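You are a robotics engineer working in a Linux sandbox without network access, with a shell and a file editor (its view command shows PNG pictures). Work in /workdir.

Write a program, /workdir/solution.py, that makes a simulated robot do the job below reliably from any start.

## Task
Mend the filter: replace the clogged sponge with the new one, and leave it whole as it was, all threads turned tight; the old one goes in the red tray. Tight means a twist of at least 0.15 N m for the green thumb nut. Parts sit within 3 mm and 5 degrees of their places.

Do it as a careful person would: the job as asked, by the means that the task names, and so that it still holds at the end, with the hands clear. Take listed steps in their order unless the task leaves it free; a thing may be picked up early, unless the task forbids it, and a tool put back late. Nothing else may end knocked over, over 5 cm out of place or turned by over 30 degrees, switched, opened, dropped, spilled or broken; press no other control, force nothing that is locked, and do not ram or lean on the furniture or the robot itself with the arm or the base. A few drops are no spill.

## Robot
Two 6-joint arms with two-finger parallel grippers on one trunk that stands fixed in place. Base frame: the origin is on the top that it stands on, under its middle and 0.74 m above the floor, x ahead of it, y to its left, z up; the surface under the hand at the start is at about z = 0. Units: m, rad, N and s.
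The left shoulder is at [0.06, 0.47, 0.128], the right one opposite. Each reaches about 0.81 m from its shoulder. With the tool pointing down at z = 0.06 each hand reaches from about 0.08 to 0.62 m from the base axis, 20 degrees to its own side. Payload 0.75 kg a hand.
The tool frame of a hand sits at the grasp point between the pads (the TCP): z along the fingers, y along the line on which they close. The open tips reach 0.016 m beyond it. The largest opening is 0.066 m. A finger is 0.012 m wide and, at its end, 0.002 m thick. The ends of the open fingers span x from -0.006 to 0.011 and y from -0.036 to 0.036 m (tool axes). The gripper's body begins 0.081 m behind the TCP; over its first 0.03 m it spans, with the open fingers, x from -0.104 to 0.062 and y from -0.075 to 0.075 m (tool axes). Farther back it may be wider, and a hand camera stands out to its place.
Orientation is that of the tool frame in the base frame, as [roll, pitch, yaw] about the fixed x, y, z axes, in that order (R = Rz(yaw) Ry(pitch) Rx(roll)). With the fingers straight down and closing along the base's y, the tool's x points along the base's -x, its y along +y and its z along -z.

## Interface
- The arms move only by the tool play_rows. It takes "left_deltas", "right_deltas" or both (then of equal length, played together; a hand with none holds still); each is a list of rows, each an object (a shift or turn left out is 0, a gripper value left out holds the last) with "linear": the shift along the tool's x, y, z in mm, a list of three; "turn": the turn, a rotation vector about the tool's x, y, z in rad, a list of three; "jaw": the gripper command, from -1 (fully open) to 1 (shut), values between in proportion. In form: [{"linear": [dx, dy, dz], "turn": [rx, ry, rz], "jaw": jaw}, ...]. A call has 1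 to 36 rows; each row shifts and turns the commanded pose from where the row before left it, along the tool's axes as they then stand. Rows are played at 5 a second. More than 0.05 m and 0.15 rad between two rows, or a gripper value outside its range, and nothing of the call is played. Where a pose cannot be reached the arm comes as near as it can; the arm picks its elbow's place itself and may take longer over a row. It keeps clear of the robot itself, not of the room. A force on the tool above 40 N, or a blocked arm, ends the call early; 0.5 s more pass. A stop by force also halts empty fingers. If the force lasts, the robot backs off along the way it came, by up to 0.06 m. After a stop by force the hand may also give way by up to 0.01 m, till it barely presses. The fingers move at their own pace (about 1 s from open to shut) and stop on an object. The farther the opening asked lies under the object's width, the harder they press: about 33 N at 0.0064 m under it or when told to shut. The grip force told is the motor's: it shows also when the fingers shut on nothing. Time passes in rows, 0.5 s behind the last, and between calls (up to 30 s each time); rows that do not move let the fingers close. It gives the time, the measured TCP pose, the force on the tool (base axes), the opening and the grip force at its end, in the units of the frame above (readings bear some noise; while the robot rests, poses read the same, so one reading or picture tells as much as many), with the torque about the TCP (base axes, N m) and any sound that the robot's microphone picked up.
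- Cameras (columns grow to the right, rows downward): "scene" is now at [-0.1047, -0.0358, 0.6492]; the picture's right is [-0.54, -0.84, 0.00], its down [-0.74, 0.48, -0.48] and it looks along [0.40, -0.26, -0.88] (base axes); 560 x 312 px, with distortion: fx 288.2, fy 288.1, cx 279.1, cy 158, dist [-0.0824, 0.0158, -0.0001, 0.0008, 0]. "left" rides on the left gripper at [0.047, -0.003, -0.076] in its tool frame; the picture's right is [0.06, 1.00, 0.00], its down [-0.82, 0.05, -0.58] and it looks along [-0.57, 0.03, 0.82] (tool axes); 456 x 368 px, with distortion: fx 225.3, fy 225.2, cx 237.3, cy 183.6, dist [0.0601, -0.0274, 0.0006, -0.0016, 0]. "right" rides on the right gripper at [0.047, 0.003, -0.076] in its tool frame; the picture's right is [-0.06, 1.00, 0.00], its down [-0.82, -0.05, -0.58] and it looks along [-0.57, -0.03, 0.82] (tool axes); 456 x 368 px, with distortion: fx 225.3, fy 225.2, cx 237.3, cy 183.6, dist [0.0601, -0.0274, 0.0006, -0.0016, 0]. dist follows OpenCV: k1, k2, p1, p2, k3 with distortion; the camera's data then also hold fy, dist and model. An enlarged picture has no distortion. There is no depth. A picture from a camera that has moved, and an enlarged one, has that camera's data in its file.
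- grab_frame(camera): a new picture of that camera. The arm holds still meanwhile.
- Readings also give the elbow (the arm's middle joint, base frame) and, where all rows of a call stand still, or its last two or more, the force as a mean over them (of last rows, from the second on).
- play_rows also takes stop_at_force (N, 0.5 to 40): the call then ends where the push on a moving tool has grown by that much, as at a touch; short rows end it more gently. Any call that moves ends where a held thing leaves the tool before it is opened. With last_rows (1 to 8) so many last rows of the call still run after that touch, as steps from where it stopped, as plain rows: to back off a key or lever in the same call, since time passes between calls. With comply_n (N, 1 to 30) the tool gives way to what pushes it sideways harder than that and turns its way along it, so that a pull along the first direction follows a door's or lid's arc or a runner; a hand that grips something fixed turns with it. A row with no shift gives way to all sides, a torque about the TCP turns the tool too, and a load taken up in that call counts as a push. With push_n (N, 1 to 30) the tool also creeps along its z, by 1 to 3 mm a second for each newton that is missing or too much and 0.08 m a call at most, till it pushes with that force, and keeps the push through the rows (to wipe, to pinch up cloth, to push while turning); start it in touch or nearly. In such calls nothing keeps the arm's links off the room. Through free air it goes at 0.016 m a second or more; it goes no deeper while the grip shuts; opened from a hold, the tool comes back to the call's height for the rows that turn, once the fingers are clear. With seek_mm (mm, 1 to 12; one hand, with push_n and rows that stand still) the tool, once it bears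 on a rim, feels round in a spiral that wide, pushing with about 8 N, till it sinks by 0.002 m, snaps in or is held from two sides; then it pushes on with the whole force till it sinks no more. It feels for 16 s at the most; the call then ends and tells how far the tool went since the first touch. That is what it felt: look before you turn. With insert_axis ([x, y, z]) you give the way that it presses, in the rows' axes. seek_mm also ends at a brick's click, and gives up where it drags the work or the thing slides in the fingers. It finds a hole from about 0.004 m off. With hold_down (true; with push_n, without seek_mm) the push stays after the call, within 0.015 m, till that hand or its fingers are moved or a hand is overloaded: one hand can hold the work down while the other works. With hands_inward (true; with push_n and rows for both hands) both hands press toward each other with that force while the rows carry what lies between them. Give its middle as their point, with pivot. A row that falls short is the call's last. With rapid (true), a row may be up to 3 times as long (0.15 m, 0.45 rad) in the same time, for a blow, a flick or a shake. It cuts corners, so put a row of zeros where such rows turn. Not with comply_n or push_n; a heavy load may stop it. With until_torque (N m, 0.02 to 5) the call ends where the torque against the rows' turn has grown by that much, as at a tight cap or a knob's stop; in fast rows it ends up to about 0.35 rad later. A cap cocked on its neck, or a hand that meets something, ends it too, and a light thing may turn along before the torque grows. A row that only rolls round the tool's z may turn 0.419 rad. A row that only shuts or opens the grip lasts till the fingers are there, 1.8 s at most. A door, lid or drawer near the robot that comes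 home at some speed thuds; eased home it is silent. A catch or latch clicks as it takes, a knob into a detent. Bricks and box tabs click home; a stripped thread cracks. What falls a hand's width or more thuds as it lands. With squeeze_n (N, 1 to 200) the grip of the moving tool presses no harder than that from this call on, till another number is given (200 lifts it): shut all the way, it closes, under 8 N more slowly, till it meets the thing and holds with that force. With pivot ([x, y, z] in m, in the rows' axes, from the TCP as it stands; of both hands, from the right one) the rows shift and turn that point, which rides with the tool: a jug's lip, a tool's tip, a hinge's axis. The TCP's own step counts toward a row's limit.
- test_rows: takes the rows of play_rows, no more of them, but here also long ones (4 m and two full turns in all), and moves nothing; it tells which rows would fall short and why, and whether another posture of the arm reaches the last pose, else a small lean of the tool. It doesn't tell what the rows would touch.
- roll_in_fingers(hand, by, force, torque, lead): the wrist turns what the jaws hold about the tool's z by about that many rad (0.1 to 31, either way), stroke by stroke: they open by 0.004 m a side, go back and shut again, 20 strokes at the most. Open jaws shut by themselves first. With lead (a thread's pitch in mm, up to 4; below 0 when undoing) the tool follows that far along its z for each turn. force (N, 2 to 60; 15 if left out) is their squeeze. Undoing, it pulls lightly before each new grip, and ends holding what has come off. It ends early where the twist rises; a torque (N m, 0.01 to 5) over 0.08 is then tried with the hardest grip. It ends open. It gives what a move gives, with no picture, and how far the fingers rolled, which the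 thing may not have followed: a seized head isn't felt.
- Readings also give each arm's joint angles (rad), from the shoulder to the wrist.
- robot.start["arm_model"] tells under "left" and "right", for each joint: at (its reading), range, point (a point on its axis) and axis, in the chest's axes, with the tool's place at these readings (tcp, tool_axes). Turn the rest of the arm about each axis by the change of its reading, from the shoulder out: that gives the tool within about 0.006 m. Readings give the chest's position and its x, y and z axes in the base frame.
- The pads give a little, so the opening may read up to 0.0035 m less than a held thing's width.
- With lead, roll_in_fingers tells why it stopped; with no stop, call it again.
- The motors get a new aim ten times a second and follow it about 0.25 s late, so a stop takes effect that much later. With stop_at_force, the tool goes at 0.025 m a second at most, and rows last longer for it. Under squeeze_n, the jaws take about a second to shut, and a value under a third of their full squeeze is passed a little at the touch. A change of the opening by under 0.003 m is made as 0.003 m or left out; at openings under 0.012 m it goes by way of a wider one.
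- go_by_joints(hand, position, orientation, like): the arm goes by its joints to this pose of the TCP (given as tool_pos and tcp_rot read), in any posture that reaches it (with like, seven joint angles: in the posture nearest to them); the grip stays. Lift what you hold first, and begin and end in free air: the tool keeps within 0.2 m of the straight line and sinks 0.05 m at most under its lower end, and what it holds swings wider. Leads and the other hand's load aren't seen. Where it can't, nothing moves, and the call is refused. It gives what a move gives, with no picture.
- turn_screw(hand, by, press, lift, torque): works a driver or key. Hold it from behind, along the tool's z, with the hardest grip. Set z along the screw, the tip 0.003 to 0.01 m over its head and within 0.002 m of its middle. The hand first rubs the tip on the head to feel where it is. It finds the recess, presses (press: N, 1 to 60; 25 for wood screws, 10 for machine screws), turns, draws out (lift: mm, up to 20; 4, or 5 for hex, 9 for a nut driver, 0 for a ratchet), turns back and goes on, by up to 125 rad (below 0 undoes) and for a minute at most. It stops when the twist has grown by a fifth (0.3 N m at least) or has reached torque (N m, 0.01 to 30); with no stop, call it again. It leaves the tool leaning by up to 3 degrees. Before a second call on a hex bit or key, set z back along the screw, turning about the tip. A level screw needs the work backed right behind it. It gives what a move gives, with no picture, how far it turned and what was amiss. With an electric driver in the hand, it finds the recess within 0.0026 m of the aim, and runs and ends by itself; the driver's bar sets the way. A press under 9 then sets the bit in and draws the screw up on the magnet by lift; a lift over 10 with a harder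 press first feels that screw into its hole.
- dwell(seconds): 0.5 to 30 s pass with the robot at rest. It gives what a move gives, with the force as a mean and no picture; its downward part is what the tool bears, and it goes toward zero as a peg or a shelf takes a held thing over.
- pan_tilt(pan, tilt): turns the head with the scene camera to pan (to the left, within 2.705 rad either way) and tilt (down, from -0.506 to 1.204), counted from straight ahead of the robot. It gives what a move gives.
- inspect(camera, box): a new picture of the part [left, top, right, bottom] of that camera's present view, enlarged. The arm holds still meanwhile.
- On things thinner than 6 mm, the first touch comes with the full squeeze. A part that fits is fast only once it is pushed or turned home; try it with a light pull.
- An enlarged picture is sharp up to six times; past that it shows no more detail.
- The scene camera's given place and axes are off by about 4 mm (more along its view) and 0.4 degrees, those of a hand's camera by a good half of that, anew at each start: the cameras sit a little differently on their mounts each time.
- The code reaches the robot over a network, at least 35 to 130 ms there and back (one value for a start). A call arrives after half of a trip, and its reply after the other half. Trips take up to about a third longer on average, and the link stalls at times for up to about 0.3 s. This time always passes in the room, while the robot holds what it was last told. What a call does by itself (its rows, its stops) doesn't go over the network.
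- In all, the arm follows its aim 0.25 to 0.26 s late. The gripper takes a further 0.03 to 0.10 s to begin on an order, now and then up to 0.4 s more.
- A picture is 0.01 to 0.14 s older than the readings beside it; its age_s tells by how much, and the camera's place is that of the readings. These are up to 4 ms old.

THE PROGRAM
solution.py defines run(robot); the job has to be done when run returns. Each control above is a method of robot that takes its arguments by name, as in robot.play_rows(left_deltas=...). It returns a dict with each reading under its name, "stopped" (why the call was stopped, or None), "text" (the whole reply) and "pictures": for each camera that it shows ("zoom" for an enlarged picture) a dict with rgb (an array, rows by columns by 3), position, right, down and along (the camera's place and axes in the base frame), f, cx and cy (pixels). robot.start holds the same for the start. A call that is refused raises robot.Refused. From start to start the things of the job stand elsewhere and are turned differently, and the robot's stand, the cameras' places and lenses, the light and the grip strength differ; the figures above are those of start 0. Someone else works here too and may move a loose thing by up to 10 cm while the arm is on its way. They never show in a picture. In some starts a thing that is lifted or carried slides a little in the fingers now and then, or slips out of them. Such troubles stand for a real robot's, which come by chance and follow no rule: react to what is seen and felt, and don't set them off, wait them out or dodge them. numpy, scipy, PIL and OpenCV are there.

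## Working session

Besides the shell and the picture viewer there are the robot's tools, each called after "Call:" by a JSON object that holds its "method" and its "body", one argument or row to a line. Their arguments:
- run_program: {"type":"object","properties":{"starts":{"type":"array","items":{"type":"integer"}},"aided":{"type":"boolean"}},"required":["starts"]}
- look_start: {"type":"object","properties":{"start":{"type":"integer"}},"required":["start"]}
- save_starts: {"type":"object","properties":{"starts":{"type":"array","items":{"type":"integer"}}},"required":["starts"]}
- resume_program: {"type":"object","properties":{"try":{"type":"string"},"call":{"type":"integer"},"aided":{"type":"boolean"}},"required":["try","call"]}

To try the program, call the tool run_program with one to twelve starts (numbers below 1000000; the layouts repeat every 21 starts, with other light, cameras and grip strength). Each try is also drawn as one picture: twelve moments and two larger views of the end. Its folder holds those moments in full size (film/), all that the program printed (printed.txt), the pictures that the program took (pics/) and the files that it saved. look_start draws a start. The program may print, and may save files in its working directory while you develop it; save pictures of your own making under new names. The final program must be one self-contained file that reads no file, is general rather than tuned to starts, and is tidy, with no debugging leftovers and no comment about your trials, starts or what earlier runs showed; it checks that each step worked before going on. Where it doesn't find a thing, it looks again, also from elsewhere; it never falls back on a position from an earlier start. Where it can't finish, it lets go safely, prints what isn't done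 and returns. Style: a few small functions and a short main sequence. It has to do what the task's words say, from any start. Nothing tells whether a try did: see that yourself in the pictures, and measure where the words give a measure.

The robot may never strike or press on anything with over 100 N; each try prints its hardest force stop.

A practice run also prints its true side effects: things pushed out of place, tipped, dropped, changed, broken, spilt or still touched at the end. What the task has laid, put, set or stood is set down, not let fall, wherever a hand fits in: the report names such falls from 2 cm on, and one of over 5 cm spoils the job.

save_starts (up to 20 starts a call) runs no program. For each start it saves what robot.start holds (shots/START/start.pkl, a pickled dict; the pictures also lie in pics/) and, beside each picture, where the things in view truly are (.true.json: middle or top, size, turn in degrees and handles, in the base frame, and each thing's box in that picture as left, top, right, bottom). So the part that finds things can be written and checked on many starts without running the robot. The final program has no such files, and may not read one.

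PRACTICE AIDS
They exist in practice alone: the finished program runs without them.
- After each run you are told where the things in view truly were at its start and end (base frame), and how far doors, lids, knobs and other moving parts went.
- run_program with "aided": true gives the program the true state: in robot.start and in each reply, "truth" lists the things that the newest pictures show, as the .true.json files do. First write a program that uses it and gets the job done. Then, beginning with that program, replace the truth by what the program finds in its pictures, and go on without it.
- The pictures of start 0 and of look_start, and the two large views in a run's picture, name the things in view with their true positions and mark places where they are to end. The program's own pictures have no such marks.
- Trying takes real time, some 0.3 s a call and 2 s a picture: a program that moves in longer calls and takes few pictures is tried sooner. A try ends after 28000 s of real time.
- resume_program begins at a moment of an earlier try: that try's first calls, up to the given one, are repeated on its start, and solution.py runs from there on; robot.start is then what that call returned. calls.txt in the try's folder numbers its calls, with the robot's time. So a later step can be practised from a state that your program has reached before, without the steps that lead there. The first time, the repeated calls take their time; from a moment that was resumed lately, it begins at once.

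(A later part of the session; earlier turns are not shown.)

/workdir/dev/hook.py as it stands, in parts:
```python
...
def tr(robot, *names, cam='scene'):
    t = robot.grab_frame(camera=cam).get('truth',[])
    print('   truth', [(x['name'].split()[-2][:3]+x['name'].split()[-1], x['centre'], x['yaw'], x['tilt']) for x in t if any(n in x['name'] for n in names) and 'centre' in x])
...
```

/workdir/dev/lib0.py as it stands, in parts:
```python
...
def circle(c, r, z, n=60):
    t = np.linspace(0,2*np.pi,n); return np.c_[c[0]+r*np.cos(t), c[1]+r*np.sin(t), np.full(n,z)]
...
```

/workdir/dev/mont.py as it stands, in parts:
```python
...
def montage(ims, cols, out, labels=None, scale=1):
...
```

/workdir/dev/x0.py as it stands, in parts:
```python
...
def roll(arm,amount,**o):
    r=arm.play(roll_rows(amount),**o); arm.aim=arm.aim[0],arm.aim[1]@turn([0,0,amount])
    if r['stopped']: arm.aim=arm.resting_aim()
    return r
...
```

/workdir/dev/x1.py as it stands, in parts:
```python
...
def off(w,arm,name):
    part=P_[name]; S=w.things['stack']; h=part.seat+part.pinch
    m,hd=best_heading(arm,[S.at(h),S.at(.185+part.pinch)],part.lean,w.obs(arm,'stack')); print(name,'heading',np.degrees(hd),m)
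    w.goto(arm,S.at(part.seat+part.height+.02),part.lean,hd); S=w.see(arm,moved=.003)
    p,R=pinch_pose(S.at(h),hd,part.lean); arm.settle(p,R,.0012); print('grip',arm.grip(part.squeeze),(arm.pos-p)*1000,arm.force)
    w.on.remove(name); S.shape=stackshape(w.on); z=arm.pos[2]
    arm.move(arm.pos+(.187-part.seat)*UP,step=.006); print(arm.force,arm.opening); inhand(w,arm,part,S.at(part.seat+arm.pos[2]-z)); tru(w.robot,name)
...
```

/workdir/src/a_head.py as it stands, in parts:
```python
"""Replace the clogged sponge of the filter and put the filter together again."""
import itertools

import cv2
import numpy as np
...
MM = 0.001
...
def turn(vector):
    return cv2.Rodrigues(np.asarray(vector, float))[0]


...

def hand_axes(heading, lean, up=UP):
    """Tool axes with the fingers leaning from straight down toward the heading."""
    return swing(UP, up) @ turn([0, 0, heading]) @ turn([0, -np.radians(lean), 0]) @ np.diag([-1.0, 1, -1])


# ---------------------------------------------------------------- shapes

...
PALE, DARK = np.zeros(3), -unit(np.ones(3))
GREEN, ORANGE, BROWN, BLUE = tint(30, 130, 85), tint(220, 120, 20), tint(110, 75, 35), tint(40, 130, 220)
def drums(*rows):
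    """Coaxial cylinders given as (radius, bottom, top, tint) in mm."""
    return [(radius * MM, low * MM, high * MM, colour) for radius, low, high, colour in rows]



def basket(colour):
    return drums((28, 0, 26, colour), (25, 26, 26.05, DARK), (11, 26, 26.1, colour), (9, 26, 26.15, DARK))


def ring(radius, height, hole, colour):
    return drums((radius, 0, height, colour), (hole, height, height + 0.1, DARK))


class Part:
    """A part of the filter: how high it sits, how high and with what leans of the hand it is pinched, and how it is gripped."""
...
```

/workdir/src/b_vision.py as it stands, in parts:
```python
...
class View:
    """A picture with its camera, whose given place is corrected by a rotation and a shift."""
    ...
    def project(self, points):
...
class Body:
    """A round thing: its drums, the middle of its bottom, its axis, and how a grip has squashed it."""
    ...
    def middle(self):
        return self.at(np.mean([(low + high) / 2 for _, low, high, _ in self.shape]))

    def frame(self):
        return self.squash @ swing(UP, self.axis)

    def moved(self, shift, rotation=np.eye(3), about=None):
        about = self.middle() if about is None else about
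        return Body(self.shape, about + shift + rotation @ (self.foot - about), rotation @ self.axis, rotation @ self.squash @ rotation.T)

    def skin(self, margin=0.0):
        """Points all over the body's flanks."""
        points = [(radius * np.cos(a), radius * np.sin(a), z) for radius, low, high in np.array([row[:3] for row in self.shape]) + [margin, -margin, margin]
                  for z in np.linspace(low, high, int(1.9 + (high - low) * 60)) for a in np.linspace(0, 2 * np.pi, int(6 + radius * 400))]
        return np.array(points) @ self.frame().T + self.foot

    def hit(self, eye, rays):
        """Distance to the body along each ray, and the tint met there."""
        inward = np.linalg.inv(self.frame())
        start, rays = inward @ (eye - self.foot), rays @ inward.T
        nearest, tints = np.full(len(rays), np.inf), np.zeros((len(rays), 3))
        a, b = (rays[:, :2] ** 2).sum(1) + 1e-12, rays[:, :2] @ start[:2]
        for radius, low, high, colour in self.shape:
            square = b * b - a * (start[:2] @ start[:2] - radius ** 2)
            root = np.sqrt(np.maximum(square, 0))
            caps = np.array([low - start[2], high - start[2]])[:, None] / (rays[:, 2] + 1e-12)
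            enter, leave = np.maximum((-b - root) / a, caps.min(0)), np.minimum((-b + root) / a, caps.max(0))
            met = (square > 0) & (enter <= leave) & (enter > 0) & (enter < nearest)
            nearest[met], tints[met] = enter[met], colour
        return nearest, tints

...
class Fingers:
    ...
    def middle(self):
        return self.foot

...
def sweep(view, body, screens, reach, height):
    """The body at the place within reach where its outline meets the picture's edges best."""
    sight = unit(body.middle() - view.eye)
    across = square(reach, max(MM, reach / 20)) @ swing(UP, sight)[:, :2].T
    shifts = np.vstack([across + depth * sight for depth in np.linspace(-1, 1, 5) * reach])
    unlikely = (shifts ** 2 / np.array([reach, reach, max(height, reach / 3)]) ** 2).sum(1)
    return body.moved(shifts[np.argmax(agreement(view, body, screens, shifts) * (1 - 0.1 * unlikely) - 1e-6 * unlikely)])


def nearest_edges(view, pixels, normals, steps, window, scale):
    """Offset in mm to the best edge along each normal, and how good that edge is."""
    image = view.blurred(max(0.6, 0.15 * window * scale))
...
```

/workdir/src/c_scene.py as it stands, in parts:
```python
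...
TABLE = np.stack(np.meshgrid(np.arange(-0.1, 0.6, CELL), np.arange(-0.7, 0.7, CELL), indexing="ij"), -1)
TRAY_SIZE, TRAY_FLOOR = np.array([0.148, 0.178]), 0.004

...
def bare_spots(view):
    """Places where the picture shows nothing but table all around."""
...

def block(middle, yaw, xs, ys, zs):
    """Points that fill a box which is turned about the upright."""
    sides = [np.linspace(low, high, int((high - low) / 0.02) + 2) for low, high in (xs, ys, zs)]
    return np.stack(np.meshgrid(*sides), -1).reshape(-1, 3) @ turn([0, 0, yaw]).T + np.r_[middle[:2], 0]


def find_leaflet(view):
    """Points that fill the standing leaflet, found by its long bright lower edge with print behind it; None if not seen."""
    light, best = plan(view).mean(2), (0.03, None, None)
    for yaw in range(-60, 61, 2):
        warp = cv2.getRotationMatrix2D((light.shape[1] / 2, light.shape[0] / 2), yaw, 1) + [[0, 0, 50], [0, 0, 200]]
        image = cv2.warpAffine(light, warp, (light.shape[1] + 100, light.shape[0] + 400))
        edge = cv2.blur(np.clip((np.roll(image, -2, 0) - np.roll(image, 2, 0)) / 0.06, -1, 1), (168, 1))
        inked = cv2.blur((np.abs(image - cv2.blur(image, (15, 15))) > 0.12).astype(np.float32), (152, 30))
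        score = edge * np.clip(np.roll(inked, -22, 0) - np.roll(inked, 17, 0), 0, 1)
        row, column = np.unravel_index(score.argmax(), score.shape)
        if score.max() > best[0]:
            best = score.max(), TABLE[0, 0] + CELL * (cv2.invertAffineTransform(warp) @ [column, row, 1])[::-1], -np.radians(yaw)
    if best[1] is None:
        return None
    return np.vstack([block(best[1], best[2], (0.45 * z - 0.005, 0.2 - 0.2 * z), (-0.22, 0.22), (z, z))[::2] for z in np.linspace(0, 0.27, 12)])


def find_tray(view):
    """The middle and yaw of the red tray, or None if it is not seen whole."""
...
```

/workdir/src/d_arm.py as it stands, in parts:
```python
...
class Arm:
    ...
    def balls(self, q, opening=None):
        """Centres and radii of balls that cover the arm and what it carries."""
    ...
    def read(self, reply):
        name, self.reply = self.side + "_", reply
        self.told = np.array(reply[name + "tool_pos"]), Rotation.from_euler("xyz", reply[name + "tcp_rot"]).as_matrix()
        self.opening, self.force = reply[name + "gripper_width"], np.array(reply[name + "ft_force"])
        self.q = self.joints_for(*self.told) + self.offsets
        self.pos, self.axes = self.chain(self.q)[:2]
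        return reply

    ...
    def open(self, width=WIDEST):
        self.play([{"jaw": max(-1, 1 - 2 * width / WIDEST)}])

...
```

```bash
cd /workdir && cat dev/mk.sh dev/hook.py dev/x0.py dev/x1.py dev/t10.py dev/off.py dev/mont.py
```

```text
#!/bin/bash
cd /workdir; cat src/a_head.py src/b_vision.py src/c_arm.py src/d_plan.py dev/hook.py "$@" > solution.py

# ======== dev hook
import pickle
np.set_printoptions(precision=4, suppress=True, linewidth=200)
LOG=[]
_fit=fit
def overlay(view, body, screens):
    im=view.rgb.astype(np.uint8).copy()
    P,N,D=visible_outline(view,body,screens)
    for u in view.project(P) if len(P) else []: cv2.circle(im,tuple((u*16).astype(int)),9,(255,0,255),-1,cv2.LINE_AA,4)
    return im
def fit(view, guess, screens=(), **kw):
    b=_fit(view,guess,screens,**kw)
    v=View.__new__(View); v.__dict__.update(view.__dict__); v.rgb=view.rgb.astype(np.uint8)
    LOG.append(dict(tag=f'{b.score:.2f}',pic=dict(rgb=overlay(view,b,screens)),view=v.__dict__,guess=(type(guess).__name__,guess.__dict__),body=b.__dict__,screens=[(type(s).__name__,s.__dict__) for s in screens],kw=kw))
    print(f'  fit#{len(LOG)-1} score {b.score:.2f} moved {np.round((b.middle()-guess.middle())*1000,1)} lean {np.round(np.degrees(b.axis[:2]),1)} foot {b.foot}')
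    return b
def keep(view,tag=''):
    d=dict(view.__dict__); d['rgb']=view.rgb.astype(np.uint8); LOG.append(dict(tag=tag,pic=dict(rgb=d['rgb']),view=d))
def save(): pickle.dump(LOG,open('log.pkl','wb'))
STD = ('clock','left_','right_','chest','head pan','right joints','left joints','hardest press','stops so far','stopped in row')
def extra(r):
    x=[l for l in r['text'].split('\n') if not l.startswith(STD)]
    if x: print('   >>', x)
def tr(robot, *names, cam='scene'):
    t = robot.grab_frame(camera=cam).get('truth',[])
    print('   truth', [(x['name'].split()[-2][:3]+x['name'].split()[-1], x['centre'], x['yaw'], x['tilt']) for x in t if any(n in x['name'] for n in names) and 'centre' in x])
def thing(r, name): return next(t for t in r['truth'] if t['name'] == name)
_play=Arm.play
def _play2(self, rows, **o):
    r=_play(self, rows, **o); extra(r); return r
Arm.play=_play2
import time
class Timed:
    def __init__(s,r): s.r=r; s.start=r.start; s.Refused=r.Refused; s.n=0; s.clock=r.start['clock']; s.f=open('times.txt','w')
    def __getattr__(s,name):
        def call(**k):
            t=time.time(); r=getattr(s.r,name)(**k); s.n+=1; c=r.get('clock',s.clock)
            s.f.write(f"{s.n} {name} real {time.time()-t:.1f} sim {c-s.clock:.1f} at {c}\n"); s.f.flush(); s.clock=c; return r
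        return call
BASE=drums((53,0,8,DARK),(28,20,46,GREEN))
SP=drums((28,46,81,BROWN)); WH=drums((28,81,107,PALE)); OR=drums((28,107,133,ORANGE)); CO=drums((29,133,143,DARK))
NUT=drums((17,143,157,GREEN)); PIPE=drums((11,161,173,PALE),(9,177,211,PALE),(6,211,211.1,DARK)); ROD=drums((7.5,46,170,GREEN))
FULL=BASE+SP+WH+OR+CO+NUT+PIPE
def truth(robot):
    return {t['name']:t for t in robot.grab_frame(camera='scene')['truth']}
def boxpts(c,size,yaw):
    g=np.stack(np.meshgrid(*[np.linspace(-s/2,s/2,int(s/0.025)+2) for s in size]),-1).reshape(-1,3)
    return g@turn([0,0,np.radians(yaw)]).T+c
class World:
    def __init__(s,robot):
        s.robot=robot; T={t['name']:t for t in robot.start['truth']}; s.T=T
        s.a=Arm(robot,'right'); s.b=Arm(robot,'left')
        s.fixed=[boxpts(T['leaflet']['centre'],T['leaflet']['size'],T['leaflet']['yaw']),Body(drums((30,0,700,PALE),(60,0,20,PALE)),[0,0,0]).skin()]
        s.fixed+=[Body(drums((100,0,30,PALE),(70,0,160,PALE)),np.r_[x.shoulder[:2],0]).skin() for x in (s.a,s.b)]
        t=T['tower scrap']; s.fixed+=[boxpts(np.r_[t['top'][:2],.015],[.16,.13,.03],t['yaw'])]
        s.things={'stack':Body(FULL,np.r_[T['filter stand']['centre'][:2],0]),'new':Body(drums((28,0,35,BLUE)),np.r_[T['new sponge']['centre'][:2],0])}
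    def obs(s,arm,*without):
        P=np.vstack(s.fixed+[b.skin() for k,b in s.things.items() if k not in without]); o=s.b if arm is s.a else s.a
        c,r=o.balls(o.q); return np.vstack([P,c]),np.r_[np.zeros(len(P)),r]
    def goto(s,arm,point,lean,heading=None,without=()):
        if heading is None:
            m,heading=best_heading(arm,[point],lean,s.obs(arm,*without)); print('heading',np.degrees(heading),m)
        go(arm,arm.joints_for(*pinch_pose(point,heading,lean)),s.obs(arm)); return heading
    def see(s,arm,reach=.006,moved=MM,lean=3):
        S=s.things['stack']; S=fit(arm.look(S,margin=reach+.005),S,[arm.fingers()],reach=reach,lean=lean)
        S=arm.learn(S,moved); print('   learnt',S.foot*1000,np.degrees(S.axis[:2]),np.degrees(arm.offsets).round(1)); s.things['stack']=S; return S
def way(h): return np.array([np.cos(h),np.sin(h),0])
def survey(w,arm,views):
    c=w.things['stack'].foot; d=c-arm.shoulder; h=np.arctan2(d[1],d[0])
    for k,(dh,lean,back,z) in enumerate(views):
        hh=h+np.radians(dh); p=c-back*way(hh)+z*UP; q=arm.joints_for(*pinch_pose(p,hh,lean)); cl=room(arm,q,w.obs(arm)).min()
        if not arm.reaches(q) or cl<.015: print('skip',dh,lean,q,cl); continue
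        w.goto(arm,p,lean,hh)
        if not arm.mount_error.any(): print(arm.calibrate(),arm.mount_error)
        w.see(arm,.02 if k<2 else .01,moved=0,lean=5)
def roll_rows(amount):
    n=int(abs(amount)/0.41)+1; return [{"turn":[0,0,amount/n]}]*n
def roll(arm,amount,**o):
    r=arm.play(roll_rows(amount),**o); arm.aim=arm.aim[0],arm.aim[1]@turn([0,0,amount])
    if r['stopped']: arm.aim=arm.resting_aim()
    return r
def setdown(arm,z,thr=7):
    arm.move(arm.pos+(z+.010-arm.pos[2])*UP,relax=False); r=arm.move(arm.pos-.018*UP,step=.003,stop_at_force=thr,relax=False); print('set down',r,(arm.pos[2]-z)*1000,arm.force)
def checkpoint(w):
    r=w.robot; w.robot=w.a.robot=w.b.robot=None
    pickle.dump((w.__dict__|{'a':w.a.__dict__|{'load':None},'b':w.b.__dict__|{'load':None},'things':{k:v.__dict__ for k,v in w.things.items()}}),open(f'state{r.n}.pkl','wb')); w.robot=w.a.robot=w.b.robot=r; print('checkpoint',r.n)
def restore(robot,path):
    def mk(c,d): o=c.__new__(c); o.__dict__.update(d); return o
    w=mk(World,pickle.load(open(path,'rb'))); w.a=mk(Arm,w.a); w.b=mk(Arm,w.b); w.things={k:mk(Body,v) for k,v in w.things.items()}
    w.robot=w.a.robot=w.b.robot=robot; robot.n=int(path.split('state')[1][:-4]); return w
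def held(arm,shape,foot,axis=UP,screens=(),reach=.004):
    B=Body(shape,foot,axis); return fit(arm.look(B),B,[arm.fingers(),*screens],reach=reach,lean=3)
class Part:
    def __init__(s,name,seat,shape,pinch,lean,squeeze):
        s.name,s.seat,s.shape,s.pinch,s.lean,s.squeeze=name,seat*MM,shape,pinch*MM,lean,squeeze
        s.height=max(r[2] for r in shape); s.width=2*max(r[0] for r in shape)
    def seated(s): return [(r,l+s.seat,h+s.seat,c) for r,l,h,c in s.shape]
def disc(r,h,c,hole=9): return drums((r,0,h,c),(hole,h,h+.1,DARK))
P_={p.name:p for p in [Part('clogged sponge',46,disc(28,35,BROWN),22,45,8),Part('new sponge',46,disc(28,35,BLUE),22,45,8),Part('white ring basket',81,disc(28,26,PALE),16,15,25),
   Part('orange carbon basket',107,disc(28,26,ORANGE),16,15,25),Part('filter cover',133,disc(29,10,DARK),8,15,25),Part('green thumb nut',143,disc(17,14,GREEN,7.5),9,0,25),
   Part('outlet pipe',161,drums((11,0,12,PALE),(9,16,50,PALE),(6,50,50.1,DARK)),29,15,33)]}
def stackshape(names):
    top=max([.046]+[P_[n].seat+P_[n].height for n in names])/MM
    return BASE+[r for n in names for r in P_[n].seated()]+drums((7,top,160,GREEN),(6.3,160,170.5,GREEN),(4.4,172,172.1,DARK))
def tru(robot,name):
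    t=truth(robot); f=lambda n:(t[n]['centre'],t[n]['yaw'],t[n]['tilt']) if n in t else None
    print('   truth',f(name),'stand',f('filter stand'))
def inhand(w,arm,part,foot=None):
    B=Body(part.shape,foot) if foot is not None else Body(part.shape,arm.pos+arm.axes@arm.load.foot,arm.axes@arm.load.axis)
    B=fit(arm.look(B),B,[arm.fingers()],reach=.004,lean=3); arm.load=Body(part.shape,(B.foot-arm.pos)@arm.axes,B.axis@arm.axes); print('   load',arm.load.foot*1000,arm.load.axis); return B
def carry_pose(arm,foot,heading,lean):
    R=hand_axes(heading,lean); R=swing(R@arm.load.axis,UP)@R; return foot-R@arm.load.foot,R
def off(w,arm,name):
    part=P_[name]; S=w.things['stack']; h=part.seat+part.pinch
    m,hd=best_heading(arm,[S.at(h),S.at(.185+part.pinch)],part.lean,w.obs(arm,'stack')); print(name,'heading',np.degrees(hd),m)
    w.goto(arm,S.at(part.seat+part.height+.02),part.lean,hd); S=w.see(arm,moved=.003)
    p,R=pinch_pose(S.at(h),hd,part.lean); arm.settle(p,R,.0012); print('grip',arm.grip(part.squeeze),(arm.pos-p)*1000,arm.force)
    w.on.remove(name); S.shape=stackshape(w.on); z=arm.pos[2]
    arm.move(arm.pos+(.187-part.seat)*UP,step=.006); print(arm.force,arm.opening); inhand(w,arm,part,S.at(part.seat+arm.pos[2]-z)); tru(w.robot,name)
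def park(w,arm,name,spot):
    part=P_[name]; spot=np.array(spot); m,hd=best_heading(arm,[spot+part.pinch*UP,spot+.08*UP],part.lean,w.obs(arm) if name!='clogged sponge' else (lambda o:(o[0][o[0][:,2]>.035],o[1][o[0][:,2]>.035]))(w.obs(arm))); print('park heading',np.degrees(hd),m)
    p,R=carry_pose(arm,spot,hd,part.lean); go(arm,arm.joints_for(p+.045*UP,R),w.obs(arm)); setdown(arm,p[2]); arm.open(); arm.load=None; arm.move(arm.pos+.05*UP)
    B=Body(part.shape,spot); w.things[name]=fit(arm.look(B),B,[arm.fingers()],reach=.008,lean=1); tru(w.robot,name)
def pick_up(w,arm,name):
    part=P_[name]; B=w.things[name]; B.shape=part.shape; m,hd=best_heading(arm,[B.at(part.pinch),B.at(.08)],part.lean,w.obs(arm,name)); print(name,'heading',np.degrees(hd),m)
    w.goto(arm,B.at(part.height+.025),part.lean,hd); B=fit(arm.look(B,margin=.02),B,[arm.fingers()],reach=.012,lean=1)
    p,R=pinch_pose(B.at(part.pinch),hd,part.lean); arm.settle(p,R,.0012); print('grip',arm.grip(part.squeeze),(arm.pos-p)*1000); z=arm.pos[2]
    del w.things[name]; arm.move(arm.pos+.04*UP); inhand(w,arm,part,B.at(arm.pos[2]-z))
def on(w,arm,name,seat=None):
    part=P_[name]; S=w.things['stack']; seat=seat or part.seat
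    m,hd=best_heading(arm,[S.at(seat+part.pinch),S.at(.185+part.pinch)],part.lean,w.obs(arm,'stack')); print(name,'heading',np.degrees(hd),m)
    p,R=carry_pose(arm,S.at(.19),hd,part.lean); go(arm,arm.joints_for(p,R),w.obs(arm)); B=inhand(w,arm,part)
    S2=fit(arm.look(S),S,[arm.fingers(),B],reach=.006,lean=.5); print('   seen top',S2.at(.172)*1000,'before',S.at(.172)*1000); tru(w.robot,name)
    top=S2.at(.172); p,R=carry_pose(arm,top+.005*UP,hd,part.lean); arm.settle(p,R); print((arm.pos-p)*1000)
    end=p+(seat-.177)*UP; print(arm.move(end+.006*UP,R,step=.005,relax=False,stop_at_force=14),(arm.pos-end)*1000,arm.force)
    print(arm.move(end-.005*UP,R,step=.003,relax=False,stop_at_force=7),(arm.pos-end)*1000,arm.force); tru(w.robot,name)
def leave(w,arm,name):
    arm.open(); arm.load=None; w.on.append(name); w.things['stack'].shape=stackshape(w.on); arm.move(arm.pos+.04*UP); w.see(arm,moved=.003); tru(w.robot,name)
exec(open('dev/off.py').read())
FULL=STAND+GRAVEL+[r for p in (OLD,WHITE,CARBON,COVER,NUT,PIPE) for r in p.seated()]
ims=[]
for s in range(20):
    st=pickle.load(open(f'shots/{s}/start.pkl','rb')); v=View(st['pictures']['scene'])
    T={t['name']:t for t in json.load(open(f'shots/{s}/pics/000_scene.true.json'))['things']}; t=T['leaflet']
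    t0=time.time(); L=find_leaflet(v); tr=find_tray(v); t1=time.time()
    Rl=turn([0,0,np.radians(t['yaw'])]); loc=(L-[*t['centre'][:2],0])@Rl
    F=sorted(likely_places(v,Body(FULL,[0,0,0]),[],L),key=lambda f:-f[0]); t2=time.time()
    G=sorted(likely_places(v,Body(NEW.shape,[0,0,0]),[F[0][1]],np.vstack([L,F[0][1].skin()])),key=lambda f:-f[0])
    e=lambda F,n:[(round(float(a),2),int(np.linalg.norm(b.foot[:2]-T[n]['centre'][:2])*1000)) for a,b in F[:3]]
    print(s,'leaf',(loc.min(0)*1000).round()[:2],(loc.max(0)*1000).round()[:2],len(L),'tray',None if tr is None else ((tr[0]-T['tower scrap']['top'])*1000).round(),e(F,'filter stand'),e(G,'new sponge'),round(t1-t0,1),round(t2-t1,1))
    im=v.rgb.astype(np.uint8).copy()
    for u in v.project(L[::3]): cv2.circle(im,tuple(u.astype(int)),0,(255,0,255),-1)
    for u in v.project(bare_spots(v)): cv2.circle(im,tuple(u.astype(int)),0,(0,160,0),-1)
    ims.append(im)
montage([ims[i] for i in (0,1,8,9,11,14)],3,'pics/m.png')
import pickle,json,sys,glob,time
sys.path.insert(0,'/workdir/dev')
from mont import montage
exec(''.join(open(f).read() for f in sorted(glob.glob('/workdir/src/[a-y]_*.py'))))
np.set_printoptions(precision=2,suppress=True,linewidth=200)
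def mk(c,d):
    o=c.__new__(c); o.__dict__.update(d)
    if c is View: o.rgb=o.rgb.astype(np.float32); o.blurs={}
    if c is Body and not hasattr(o,'squash'): o.squash=np.eye(3)
    return o
def entry(run,i,_c={}):
    if run not in _c: _c[run]=pickle.load(open(glob.glob(f'/workdir/runs/{run}*/log.pkl')[0],'rb'))
    e=_c[run][i]; return mk(View,e['view']),mk(globals()[e['guess'][0]],e['guess'][1]),[mk(globals()[n],d) for n,d in e['screens']],mk(Body,e['body']),e['kw']
def overlay(view, body, screens=(),g=1):
    im=(255*(view.rgb/255)**g).astype(np.uint8).copy()
    P,N,D=visible_outline(view,body,screens)
    for u in view.project(P) if len(P) else []: cv2.circle(im,tuple((u*16).astype(int)),12,(255,0,255),-1,cv2.LINE_AA,4)
    return im
import sys, glob, numpy as np
from PIL import Image, ImageDraw
def montage(ims, cols, out, labels=None, scale=1):
    ims=[Image.fromarray(i) if isinstance(i,np.ndarray) else i for i in ims]
    if scale!=1: ims=[i.resize((int(i.width*scale),int(i.height*scale)),Image.LANCZOS) for i in ims]
    W=max(i.width for i in ims); H=max(i.height for i in ims)
    rows=(len(ims)+cols-1)//cols
    M=Image.new('RGB',(W*cols,H*rows)); d=ImageDraw.Draw(M)
    for k,i in enumerate(ims):
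        M.paste(i,(k%cols*W,k//cols*H))
        if labels: d.text((k%cols*W+3,k//cols*H+3),str(labels[k]),fill=(255,255,0),stroke_width=1,stroke_fill=(0,0,0))
    M.save(out)
if __name__=='__main__':
    import pickle
    run=sys.argv[1]; cols=int(sys.argv[2]) if len(sys.argv)>2 else 3
    L=pickle.load(open(glob.glob(f'/workdir/runs/{run}*/log.pkl')[0],'rb'))
    idx=eval(sys.argv[3]) if len(sys.argv)>3 else range(len(L))
    sc=float(sys.argv[4]) if len(sys.argv)>4 else 1
    montage([L[i]['pic']['rgb'] for i in idx],cols,'/workdir/pics/m.png',[f"{i} {L[i]['tag']}" for i in idx],sc)
```

View /workdir/start0/pics/000_scene.png

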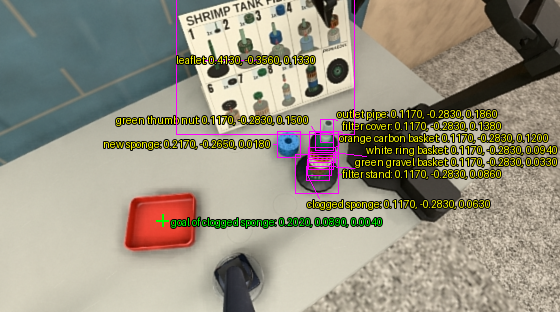

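```bash
cd /workdir && cat dev/e3.py dev/e4.py && ls runs && cat shots/0/pics/000_scene.true.json | head -c 5000; echo; tail -60 runs/019_start1/printed.txt
```

```text
def run(robot):
  try:
    robot=Timed(robot); w=restore(robot,'/workdir/runs/017_start1/state112.pkl'); a=w.a; n='green thumb nut'; part=P_[n]
    w.on=['clogged sponge','white ring basket','orange carbon basket','filter cover']; S=w.things['stack']; S.shape=stackshape(w.on); S.foot=np.array([.2548,-.0932,0]); w.things['outlet pipe']=w.things.pop('pipe')
    B=inhand(w,a,part,a.pos-.0175*UP); on(w,a,n,seat=.153); a.follow([(a.aim[0]-.002*UP,a.aim[1])]); 
    for k in range(9):
        print(k,a.grip(20),a.pos*1000,a.force,a.q[5])
        r=roll(a,2.7-a.q[5],until_torque=.1); print('   ',r['stopped'],a.pos*1000,a.force,r['right_torque'],a.q[5]); tru(robot,n)
        if r['stopped']: break
        a.follow([(a.aim[0]-.0013*UP,a.aim[1])]); a.open(.046); roll(a,-5.4)
    a.open(.046); roll(a,-1.5-a.q[5]); checkpoint(w); a.grip(33); a.follow([(a.aim[0]-.010*UP,a.aim[1])]); print(a.force)
    for k in range(14):
        r=roll(a,.03); print(k,round(a.q[5],3),r['right_torque'],a.force); 
        if k%2: tru(robot,n)
        if abs(r['right_torque'][2])>.45: break
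    a.follow([(a.aim[0]+.010*UP,a.aim[1])]); a.open(); a.load=None; a.move(a.pos+.04*UP); w.on.append(n); S.shape=stackshape(w.on); w.see(a,moved=.003); tru(robot,n)
    n='outlet pipe'; pick_up(w,a,n); checkpoint(w); on(w,a,n)
    for k in range(6):
        a.follow([(a.aim[0]-.004*UP,a.aim[1])]*2); print(a.pos*1000,a.force); tru(robot,n)
        if a.force[2]>30: break
    a.move(a.pos); keep(a.look(),'pushed'); a.move(a.pos+.004*UP); print(a.force); tru(robot,n); a.move(a.pos-.004*UP); leave(w,a,n)
  finally: save()
def run(robot):
  try:
    robot=Timed(robot); w=World(robot); a,b=w.a,w.b
    survey(w,b,[(0,20,.10,.22),(-35,35,.10,.14)])
    P=np.array([.47,.25,0])
    for lean,roll,z in ((60,0,.06),(70,0,.09),(80,0,.12),(90,0,.15),(105,0,.2),(90,45,.15),(90,-45,.15),(90,90,.13),(90,135,.15),(90,180,.15),(70,180,.13),(50,180,.08)):
        for h in np.radians([-90,-100,-80,-110,-70]):
            R=hand_axes(h,lean)@turn([0,0,np.radians(roll)]); q=b.joints_for(P+z*UP,R)
            if b.reaches(q) and b.reaches(b.joints_for(P+(z-.07)*UP,R)): break
        else: print('no',lean,roll,q); continue
        b.travel(between(b,[b.q,b.joints_for(P+.2*UP,b.axes),b.joints_for(P+.2*UP,R),q])); b.move(b.pos-.01*UP,relax=False)
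        b.move(b.pos-.09*UP,step=.004,stop_at_force=7,relax=False); print(lean,roll,'tcp z',round(b.pos[2]*1000,1),'down in tool',-b.axes[2],b.force)
        b.move(b.pos+.04*UP)
  finally: save()
002_start1
003_start1
004_start1
005_start1
006_start1
007_start1
008_start1
009_start1
009_start13
010_start1
011_start1
011_start17
011_start9
012_start1
013_start1
014_start1
015_start1
016_start1
017_start1
018_start1
019_start1
{"time_s": 0.0, "things": [{"name": "filter stand", "centre": [0.117, -0.283, 0.086], "size": [0.108, 0.108, 0.172], "yaw": -38.0, "tilt": 0, "foot_top_z": [0.0, 0.172], "box": [295, 154, 338, 193]}, {"name": "green gravel basket", "centre": [0.117, -0.283, 0.033], "size": [0.056, 0.056, 0.026], "yaw": -38.0, "tilt": 0, "foot_top_z": [0.02, 0.046], "box": [306, 166, 329, 180]}, {"name": "new sponge", "centre": [0.217, -0.265, 0.018], "size": [0.056, 0.056, 0.035], "yaw": -81.0, "tilt": 0, "foot_top_z": [0.0, 0.035], "box": [277, 131, 300, 157]}, {"name": "white ring basket", "centre": [0.117, -0.283, 0.094], "size": [0.056, 0.056, 0.026], "yaw": -38.0, "tilt": 0, "foot_top_z": [0.081, 0.107], "box": [308, 152, 333, 169]}, {"name": "orange carbon basket", "centre": [0.117, -0.283, 0.12], "size": [0.056, 0.056, 0.026], "yaw": -38.0, "tilt": 0, "foot_top_z": [0.107, 0.133], "box": [308, 147, 335, 162]}, {"name": "filter cover", "centre": [0.117, -0.283, 0.138], "size": [0.058, 0.058, 0.01], "yaw": -38.0, "tilt": 0, "foot_top_z": [0.133, 0.143], "box": [309, 131, 338, 157]}, {"name": "green thumb nut", "centre": [0.117, -0.283, 0.15], "size": [0.036, 0.036, 0.014], "yaw": -38.0, "tilt": 0, "foot_top_z": [0.143, 0.157], "box": [315, 132, 333, 150]}, {"name": "outlet pipe", "centre": [0.117, -0.283, 0.186], "size": [0.022, 0.022, 0.05], "yaw": -38.0, "tilt":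 0, "foot_top_z": [0.161, 0.211], "box": [320, 119, 333, 142]}, {"name": "clogged sponge", "centre": [0.117, -0.283, 0.063], "size": [0.056, 0.056, 0.035], "yaw": -38.0, "tilt": 0, "foot_top_z": [0.046, 0.081], "box": [307, 159, 331, 175]}, {"name": "tower scrap", "top": [0.202, 0.089, 0.004], "size": [0.144, 0.114], "yaw": -117.0}, {"name": "leaflet", "centre": [0.413, -0.356, 0.133], "size": [0.42, 0.193, 0.265], "yaw": -99.0, "tilt": 0, "foot_top_z": [0.0, 0.265], "box": [176, -11, 354, 134]}]}
checkpoint 147
[-2.4 -1.9 16. ]
0 -1.473 [-0.74, 0.3, -0.04] [-3.3 -2.2 16.4]
1 -1.446 [-0.4, 0.3, 0.02] [-4.7 -3.9  9.1]
   truth ([0.253, -0.104, 0.16], -76.0, 4) stand ([0.25, -0.107, 0.089], 121.0, 4)
2 -1.417 [-0.42, 0.29, 0.02] [-5.  -5.   9.3]
3 -1.379 [-0.47, 0.45, -0.02] [-3.2 -0.8 17.5]
   truth ([0.252, -0.104, 0.159], -80.0, 4) stand ([0.249, -0.107, 0.089], 119.0, 4)
4 -1.357 [-0.23, 0.21, 0.0] [-4.8 -4.1  9.5]
5 -1.318 [-0.48, 0.5, 0.03] [-3.7 -1.7 14.8]
   truth ([0.252, -0.104, 0.159], -83.0, 3) stand ([0.248, -0.106, 0.089], 118.0, 3)
6 -1.288 [-0.57, 0.5, 0.01] [-4.2 -1.2 14.7]
7 -1.262 [-0.46, 0.45, 0.06] [-3.4  0.9 14.9]
   truth ([0.251, -0.103, 0.159], -86.0, 3) stand ([0.248, -0.106, 0.088], 117.0, 3)
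8 -1.235 [-0.46, 0.42, 0.01] [-4.4  0.7 13.6]
9 -1.196 [-0.4, 0.39, -0.01] [-4.8 -0.2 11.3]
   truth ([0.25, -0.102, 0.159], -90.0, 3) stand ([0.247, -0.104, 0.088], 114.0, 3)
10 -1.172 [-0.06, 0.34, 0.04] [-4.6 -1.5  8.4]
11 -1.14 [-0.12, 0.32, 0.06] [-5.8 -2.7  7.5]
   truth ([0.249, -0.103, 0.158], -93.0, 2) stand ([0.246, -0.103, 0.088], 112.0, 3)
12 -1.107 [-0.16, 0.3, -0.01] [-4.9 -0.1  7.2]
13 -1.083 [0.01, 0.09, 0.03] [-4.9 -0.8  4.7]
   truth ([0.249, -0.102, 0.158], -96.0, 2) stand ([0.246, -0.102, 0.088], 110.0, 2)
  fit#3 score 0.27 moved [-4.7 -5.9 -6.2] lean [1.8 0.9] foot [ 0.2465 -0.1014 -0.0061]
   learnt [248.9245 -99.2675  -2.8594] [1.3651 0.4547] [-0.1 -0.1 -0.8 -0.7  0.9  1.6]
   truth ([0.244, -0.104, 0.156], -97.0, 0) stand ([0.244, -0.104, 0.086], 111.0, 0)
outlet pipe heading 100.0 0.025886340693394214
  fit#4 score 0.88 moved [-0.5  3.9  2. ] lean [-0.4 -0.5] foot [ 0.0327 -0.2358  0.002 ]
grip 0.0156 [ 0.5992  0.2057 -0.4093]
  fit#5 score 0.77 moved [1.  1.6 0.3] lean [-0.1 -0.8] foot [ 0.0335 -0.2342  0.0415]
   load [10.0104 -0.2439 37.2703] [-0.2436  0.0047 -0.9699]
checkpoint 183
outlet pipe heading 59.99999999999999 0.029635247485758888
  fit#6 score 0.85 moved [0.1 0.1 0. ] lean [0.4 0.1] foot [ 0.2525 -0.0986  0.1866]
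   load [ 9.859  -0.1748 37.265 ] [-0.2441  0.0027 -0.9697]
  fit#7 score 0.65 moved [-5.1 -4.3  6.6] lean [-0.4 -0.3] foot [ 0.2474 -0.102   0.0038]
   seen top [ 246.1515 -102.9537  175.7434] before [253.0223 -97.9024 169.0863]
   truth ([0.252, -0.099, 0.208], 174.0, 1) stand ([0.244, -0.104, 0.086], 111.0, 0)
[0.246  0.0541 0.2978]
True [-0.8894 -0.0639  4.6958] [1. 1. 3.]
False [-1.2885 -0.7415  2.9829] [-1.1 -2.4 -3.1]
   truth ([0.244, -0.104, 0.189], 174.0, 1) stand ([0.244, -0.104, 0.086], 111.0, 0)
[ 245.1293 -103.3631  206.266 ] [-1.5 -2.9 -0.5]
   truth ([0.244, -0.105, 0.189], 174.0, 1) stand ([0.244, -0.105, 0.086], 111.0, 0)
[ 245.6247 -102.6553  206.0588] [-0.6  1.1 13.6]
   truth ([0.244, -0.104, 0.189], 174.0, 1) stand ([0.244, -0.104, 0.086], 111.0, 0)
[ 246.0205 -102.3445  206.1546] [-0.5 -0.2 15.7]
   truth ([0.245, -0.103, 0.189], 174.0, 1) stand ([0.244, -0.104, 0.086], 111.0, 0)
[ 245.9188 -102.3283  206.0509] [-2.2 -0.9 18.8]
   truth ([0.245, -0.103, 0.189], 174.0, 0) stand ([0.244, -0.104, 0.086], 111.0, 0)
[ 246.2183 -101.707   205.9499] [-2.  -0.6 23.3]
   truth ([0.245, -0.102, 0.189], 174.0, 1) stand ([0.244, -0.104, 0.086], 111.0, 0)
[ 246.41   -100.8929  206.1404] [-1.1 -1.5 28.5]
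   truth ([0.245, -0.102, 0.189], 174.0, 1) stand ([0.244, -0.103, 0.086], 111.0, 1)
[-0.1  0.7  2.5]
   truth ([0.245, -0.1, 0.198], 174.0, 1) stand ([0.244, -0.104, 0.086], 111.0, 0)
   >> ['heard: thud']
  fit#9 score 0.47 moved [-5.2 -3.9  6.5] lean [-0.4  0.4] foot [ 0.2477 -0.103   0.0036]
   learnt [ 246.9104 -103.5428    2.1368] [-0.2703  0.5071] [-0.1  0.  -0.7 -0.6  0.9  1.6]
   truth ([0.299, -0.011, 0.01], 173.0, 94) stand ([0.244, -0.104, 0.086], 111.0, 0)
```

```bash
cd /workdir && mkdir -p dev/old && cp src/*.py dev/old/ && python3 - <<'EOF'
import re
p='src/a_head.py'; s=open(p).read()
s=s.replace("import itertools\n\n","")
s=s[:s.index("def hand_axes")]+s[s.index("# ---------------------------------------------------------------- shapes"):]
s=s.replace("for radius, low, high, colour in rows]\n\n\n\n","for radius, low, high, colour in rows]\n\n\n")
s=s[:s.index("class Part:")]+'''class Part:
    """A part of the filter: how high it sits, how high and with what leans of the hand it is pinched, and how true its shape is (all in mm)."""

    def __init__(self, name, shape, seat, pinch, leans, width, rough=1.0):
        self.name, self.shape, self.leans, self.rough = name, shape, leans, rough
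        self.seat, self.pinch, self.width = seat * MM, pinch * MM, width * MM
        self.height = max(high for _, _, high, _ in shape)

    def raised(self, by):
        return [(radius, low + by, high + by, colour) for radius, low, high, colour in self.shape]


OLD = Part("clogged sponge", ring(28, 35, 9, BROWN), 46, 20, (45, 55), 56)
NEW = Part("new sponge", ring(28, 35, 9, BLUE), 46, 20, (45, 55), 56)
WHITE = Part("white basket", basket(PALE), 81, 15, (15, 30, 45), 56)
CARBON = Part("orange basket", basket(ORANGE), 107, 15, (15, 30, 45), 56)
COVER = Part("cover", ring(29, 10, 9, DARK), 133, 8, (15, 30), 58)
NUT = Part("thumb nut", ring(17, 14, 7.5, GREEN), 143, 9, (0,), 37, rough=2.5)
PIPE = Part("outlet pipe", drums((11, 0, 12, PALE), (9, 16, 50, PALE), (6, 50, 50.1, DARK)), 161, 29, (15, 30), 18)
SPONGES = OLD, NEW
STAND = drums((53, 0, 8, DARK), (28, 20, 46, GREEN), (7, 46, 160, GREEN), (6.3, 160, 170.5, GREEN), (4.4, 172, 172.1, DARK))
ROD_TOP, THREAD_TOP, PITCH = 172 * MM, 153 * MM, 1.5 * MM

'''
open(p,'w').write(s)

p='src/b_vision.py'; s=open(p).read()
a=s.index("    def skin(self"); b=s.index("    def hit(self")
s=s[:a]+'''    def skin(self, margin=0.0):
        """Points all over the body's flanks."""
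        rings = np.array([(radius + margin, z) for radius, low, high, _ in self.shape
                          for z in np.linspace(high + margin, low - margin, int(1.9 + (high - low) * 60))])
        a = np.linspace(0, 2 * np.pi, 16, endpoint=False)
        points = np.stack(np.broadcast_arrays(rings[:, :1] * np.cos(a), rings[:, :1] * np.sin(a), rings[:, 1:]), -1)
        return points.reshape(-1, 3) @ self.frame().T + self.foot

'''+s[b:]
s=s.replace("    return body\n\n\n\ndef frame_around","    return body\n\n\ndef frame_around")
s=s.replace("        return Body(self.shape, about + shift + rotation @ (self.foot - about), rotation @ self.axis, rotation @ self.squash @ rotation.T)",
"        foot = about + shift + rotation @ (self.foot - about)\n        return Body(self.shape, foot, rotation @ self.axis, rotation @ self.squash @ rotation.T)")
s=s.rstrip('\n')+'\n'
open(p,'w').write(s)

p='src/c_scene.py'; s=open(p).read()
s=s.replace("np.array([0.148, 0.178])","np.array([0.12, 0.15])")
a=s.index("def block("); b=s.index("def find_leaflet")
s=s[:a]+'''def balls(points, radius=0.0):
    return np.column_stack([points, np.full(len(points), radius)])


def frame_of_balls(middle, yaw, xs, ys, z, radius):
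    """Balls along the sides of a level rectangle that is turned about the upright."""
    corners = np.array([(xs[0], ys[0], z), (xs[0], ys[1], z), (xs[1], ys[1], z), (xs[1], ys[0], z)])
    sides = [np.linspace(a, b, int(np.linalg.norm(a - b) / 0.025) + 1, endpoint=False) for a, b in zip(corners, np.roll(corners, 1, 0))]
    return balls(np.vstack(sides) @ turn([0, 0, yaw]).T + np.r_[middle[:2], 0], radius)


'''+s[b:]
s=s.replace('"""Points that fill the standing leaflet,','"""Balls that cover the standing leaflet,')
s=s.replace("    return np.vstack([block(best[1], best[2], (0.45 * z - 0.005, 0.2 - 0.2 * z), (-0.22, 0.22), (z, z))[::2] for z in np.linspace(0, 0.27, 12)])",
"    return np.vstack([frame_of_balls(*best[1:], (0.35 * z + 0.008, 0.19 - 0.25 * z), (-0.215, 0.215), z, 0.015) for z in np.arange(0.01, 0.27, 0.028)])")
s=s.lstrip('\n'); s='\n\n'+s.rstrip('\n')+'\n'
open(p,'w').write(s)
EOF
cat > dev/t10.py <<'EOF'
exec(open('dev/off.py').read())
FULL=STAND+[r for p in (OLD,WHITE,CARBON,COVER,NUT,PIPE) for r in p.raised(p.seat)]
ims=[]
for s in range(20):
    st=pickle.load(open(f'shots/{s}/start.pkl','rb')); v=View(st['pictures']['scene'])
    T={t['name']:t for t in json.load(open(f'shots/{s}/pics/000_scene.true.json'))['things']}; t=T['leaflet']
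    L=find_leaflet(v); tr=find_tray(v)
    order=[n.split()[0] for n in sorted(T,key=lambda n:T[n].get('centre',[0,0,0])[2]) if 'centre' in T[n] and np.allclose(T[n]['centre'][:2],T['filter stand']['centre'][:2],atol=.004)]
    print(s,len(L),'tray',None if tr is None else (((tr[0]-T['tower scrap']['top'])*1000).round(),round((np.degrees(tr[1])-T['tower scrap']['yaw'])%180)),order[1:5],'L',np.round(st['left_tool_pos'],2),'R',np.round(st['right_tool_pos'],2))
    im=v.rgb.astype(np.uint8).copy()
    for u in v.project(L[:,:3]): cv2.circle(im,tuple(u.astype(int)),0,(255,0,255),-1)
    for u in v.project(bare_spots(v)): cv2.circle(im,tuple(u.astype(int)),0,(0,160,0),-1)
    ims.append(im)
montage([ims[i] for i in (0,1,8,9,11,14)],3,'pics/m.png')
print(st.keys())
EOF
python3 dev/t10.py; cat dev/e2.py; grep -h "stopped\|heard" runs/*/printed.txt | sort | uniq -c | sort -rn | head -20
```

```text
0 452 tray (array([-10.,  -7.,   0.]), 90) ['clogged', 'filter', 'white', 'orange'] L [0.4  0.47 0.3 ] R [ 0.26 -0.41  0.31]
1 452 tray (array([-5., -4.,  0.]), 90) ['clogged', 'filter', 'white', 'orange'] L [0.4  0.47 0.28] R [ 0.33 -0.25  0.29]
2 452 tray (array([-1., -4.,  0.]), 90) ['clogged', 'filter', 'white', 'orange'] L [0.28 0.08 0.29] R [ 0.31 -0.17  0.29]
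3 452 tray (array([-3., -0.,  0.]), 91) ['clogged', 'filter', 'white', 'orange'] L [0.32 0.16 0.29] R [ 0.28 -0.08  0.29]
4 452 tray (array([3., 1., 0.]), 90) ['clogged', 'filter', 'white', 'orange'] L [0.28 0.09 0.28] R [ 0.31 -0.17  0.29]
5 452 tray (array([-0., -6.,  0.]), 90) ['clogged', 'filter', 'white', 'orange'] L [0.27 0.1  0.29] R [ 0.32 -0.16  0.29]
6 452 tray (array([ 0., -6.,  0.]), 91) ['clogged', 'filter', 'white', 'orange'] L [0.28 0.08 0.29] R [ 0.27 -0.11  0.29]
7 452 tray (array([-7.,  0.,  0.]), 90) ['clogged', 'filter', 'white', 'orange'] L [0.3  0.47 0.33] R [ 0.3  -0.29  0.31]
8 452 tray (array([0., 2., 0.]), 90) ['clogged', 'filter', 'white', 'orange'] L [0.3  0.47 0.33] R [ 0.32 -0.47  0.36]
9 452 tray (array([-6., -7.,  0.]), 90) ['clogged', 'filter', 'white', 'orange'] L [0.27 0.1  0.29] R [ 0.26 -0.12  0.31]
10 452 tray (array([ 2., -0.,  0.]), 89) ['clogged', 'filter', 'white', 'orange'] L [0.4  0.47 0.28] R [ 0.29 -0.44  0.29]
11 452 tray (array([-1., -6.,  0.]), 90) ['clogged', 'filter', 'white', 'orange'] L [0.4  0.47 0.28] R [ 0.31 -0.37  0.29]
12 452 tray (array([4., 4., 0.]), 90) ['clogged', 'filter', 'white', 'orange'] L [0.4  0.47 0.28] R [ 0.39 -0.42  0.29]
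13 452 tray (array([-6., -8.,  0.]), 89) ['clogged', 'filter', 'white', 'orange'] L [0.4  0.47 0.28] R [ 0.38 -0.45  0.29]
14 452 tray (array([ 3., -2.,  0.]), 90) ['clogged', 'filter', 'white', 'orange'] L [0.3  0.47 0.33] R [ 0.27 -0.32  0.37]
15 452 tray (array([ 1., -3.,  0.]), 89) ['clogged', 'filter', 'white', 'orange'] L [0.29 0.31 0.36] R [ 0.3  -0.47  0.33]
16 452 tray None ['clogged', 'filter', 'white', 'orange'] L [0.4  0.47 0.28] R [ 0.33 -0.44  0.29]
17 452 tray (array([ 2., -1.,  0.]), 90) ['clogged', 'filter', 'white', 'orange'] L [0.4  0.47 0.28] R [ 0.29 -0.2   0.29]
18 452 tray (array([-2.,  1.,  0.]), 90) ['clogged', 'filter', 'white', 'orange'] L [0.4  0.47 0.28] R [ 0.28 -0.41  0.29]
19 452 tray (array([4., 2., 0.]), 90) ['clogged', 'filter', 'white', 'orange'] L [0.4  0.47 0.28] R [ 0.38 -0.4   0.29]
dict_keys(['stopped', 'text', 'clock', 'left_tool_pos', 'left_tcp_rot', 'left_ft_force', 'left_torque', 'left_gripper_width', 'left_grip_force', 'left_joint angles', 'left_elbow', 'right_tool_pos', 'right_tcp_rot', 'right_ft_force', 'right_torque', 'right_gripper_width', 'right_grip_force', 'right_joint angles', 'right_elbow', 'chest position', 'chest axes', 'head pan, tilt', 'pictures', 'arm_model'])
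def run(robot):
  D=[]
  try:
    c=np.array(thing(robot.start,'filter stand')['centre']); c[2]=0
    full=BASE+SP+WH+OR+CO+NUT+PIPE
    for side in ('right','left'):
        a=Arm(robot,side); home=a.pos+[0,0,0.02],a.axes; h=heading_to(a,c); m=1 if side=='right' else -1
        first=True
        for dh,lean,back,z in [(0,10,.06,.28),(0,0,.02,.25),(0,0,.06,.24),(40,0,.03,.25),(90,0,.03,.25),(-40,0,.03,.25),(0,15,.03,.25),(-20,30,.09,.24),(0,30,.09,.24),(30,45,.09,.23),(35,45,.09,.16),(35,45,.09,.1),(35,65,.09,.08),(35,45,.1,.22),(0,10,.06,.28)]:
            hh=h+m*np.radians(dh); p=c-back*way(hh)+[0,0,z]; R=hand_axes(hh,lean)
            q=ik(a,p,R)
            if q is None or q[4]<0.25: print('skip',dh,lean); continue
            jmove(a,p,R); e0=(a.pos-p)*1000; a.move(p,R); e1=(a.pos-p)*1000
            if first: a.calibrate(); first=False
            S=Body(full,c); S=_fit(a.look(S,margin=.02),S,[a.fingers()],reach=.02,lean=5)
            print(side[0],dh,lean,z,e0.round(1),e1.round(1),f'{S.score:.2f}',((S.at(.15)-c-[0,0,.15])*1000).round(1),np.degrees(S.axis[:2]).round(1))
            D.append(dict(side=side,q=a.q,pos=a.pos,axes=a.axes,foot=S.foot,axis=S.axis,score=S.score,c=c))
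        jmove(a,np.array([.25,-m*.42,.32]),hand_axes(0,0))
  finally: pickle.dump((D,{k:v for k,v in robot.start.items()}),open('D.pkl','wb'))
      3    >> ['heard: pop']
      2    >> ['heard: thud']
      1 down t=42.8 p=[ 0.1016 -0.2401  0.0396] e=[ 1.6 -0.1 19.6] r=[ 0.1 -0.5  0.1] f=[-0.8 -2.  -2. ] tq=[ 0.14  0.   -0.01] w=0.016 stop=stopped in row 2 (right hand): the force on the tool changed by as much as was asked; the commanded pose now lies on the row's line, as far along as the tool got
      1 dict_keys(['stopped', 'text', '1.03 times; it has an f, cx and cy of its own', 'truth', 'pictures'])
      1 <run_path>.Trouble: the right arm was stopped on its way: stopped in row 5 (right hand): the force on the tool passed its limit at 56 N (the readings are from after the stop); the commanded pose is now the measured one
      1    >> ['the left wrist leant on something, up to 114 N', 'hardest press of base, trunk or arm so far: 113 N', 'stops so far: 1, the hardest at 119 N', 'stopped in row 2 (left hand): the force on the tool passed its limit at 119 N (the readings are from after the stop) (hand on the other arm); the commanded pose is now the measured one']
      1    >> ["stopped in row 6 (right hand): the force on the tool changed by as much as was asked; the commanded pose now lies on the row's line, as far along as the tool got"]
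      1    >> ["stopped in row 5 (left hand): the force on the tool changed by as much as was asked; the commanded pose now lies on the row's line, as far along as the tool got"]
      1    >> ["stopped in row 26 (left hand): the force on the tool changed by as much as was asked; the commanded pose now lies on the row's line, as far along as the tool got"]
      1    >> ["stopped in row 25 (left hand): the force on the tool changed by as much as was asked; the commanded pose now lies on the row's line, as far along as the tool got"]
      1    >> ["stopped in row 2 (right hand): the force on the tool changed by as much as was asked; the commanded pose now lies on the row's line, as far along as the tool got"]
      1    >> ["stopped in row 16 (left hand): the force on the tool changed by as much as was asked; the commanded pose now lies on the row's line, as far along as the tool got"]
      1     stopped in row 11 (right hand): the torque grew by the amount asked; the commanded pose is now the measured one [250.9759 -99.9166 163.6476] [ 0.2  0.5 -3.6] [-0.03, 0.04, 0.02] 1.0513454297192364
      1     raise Trouble(f"the {arm.side} arm was stopped on its way: {arm.reply['stopped']}")
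```

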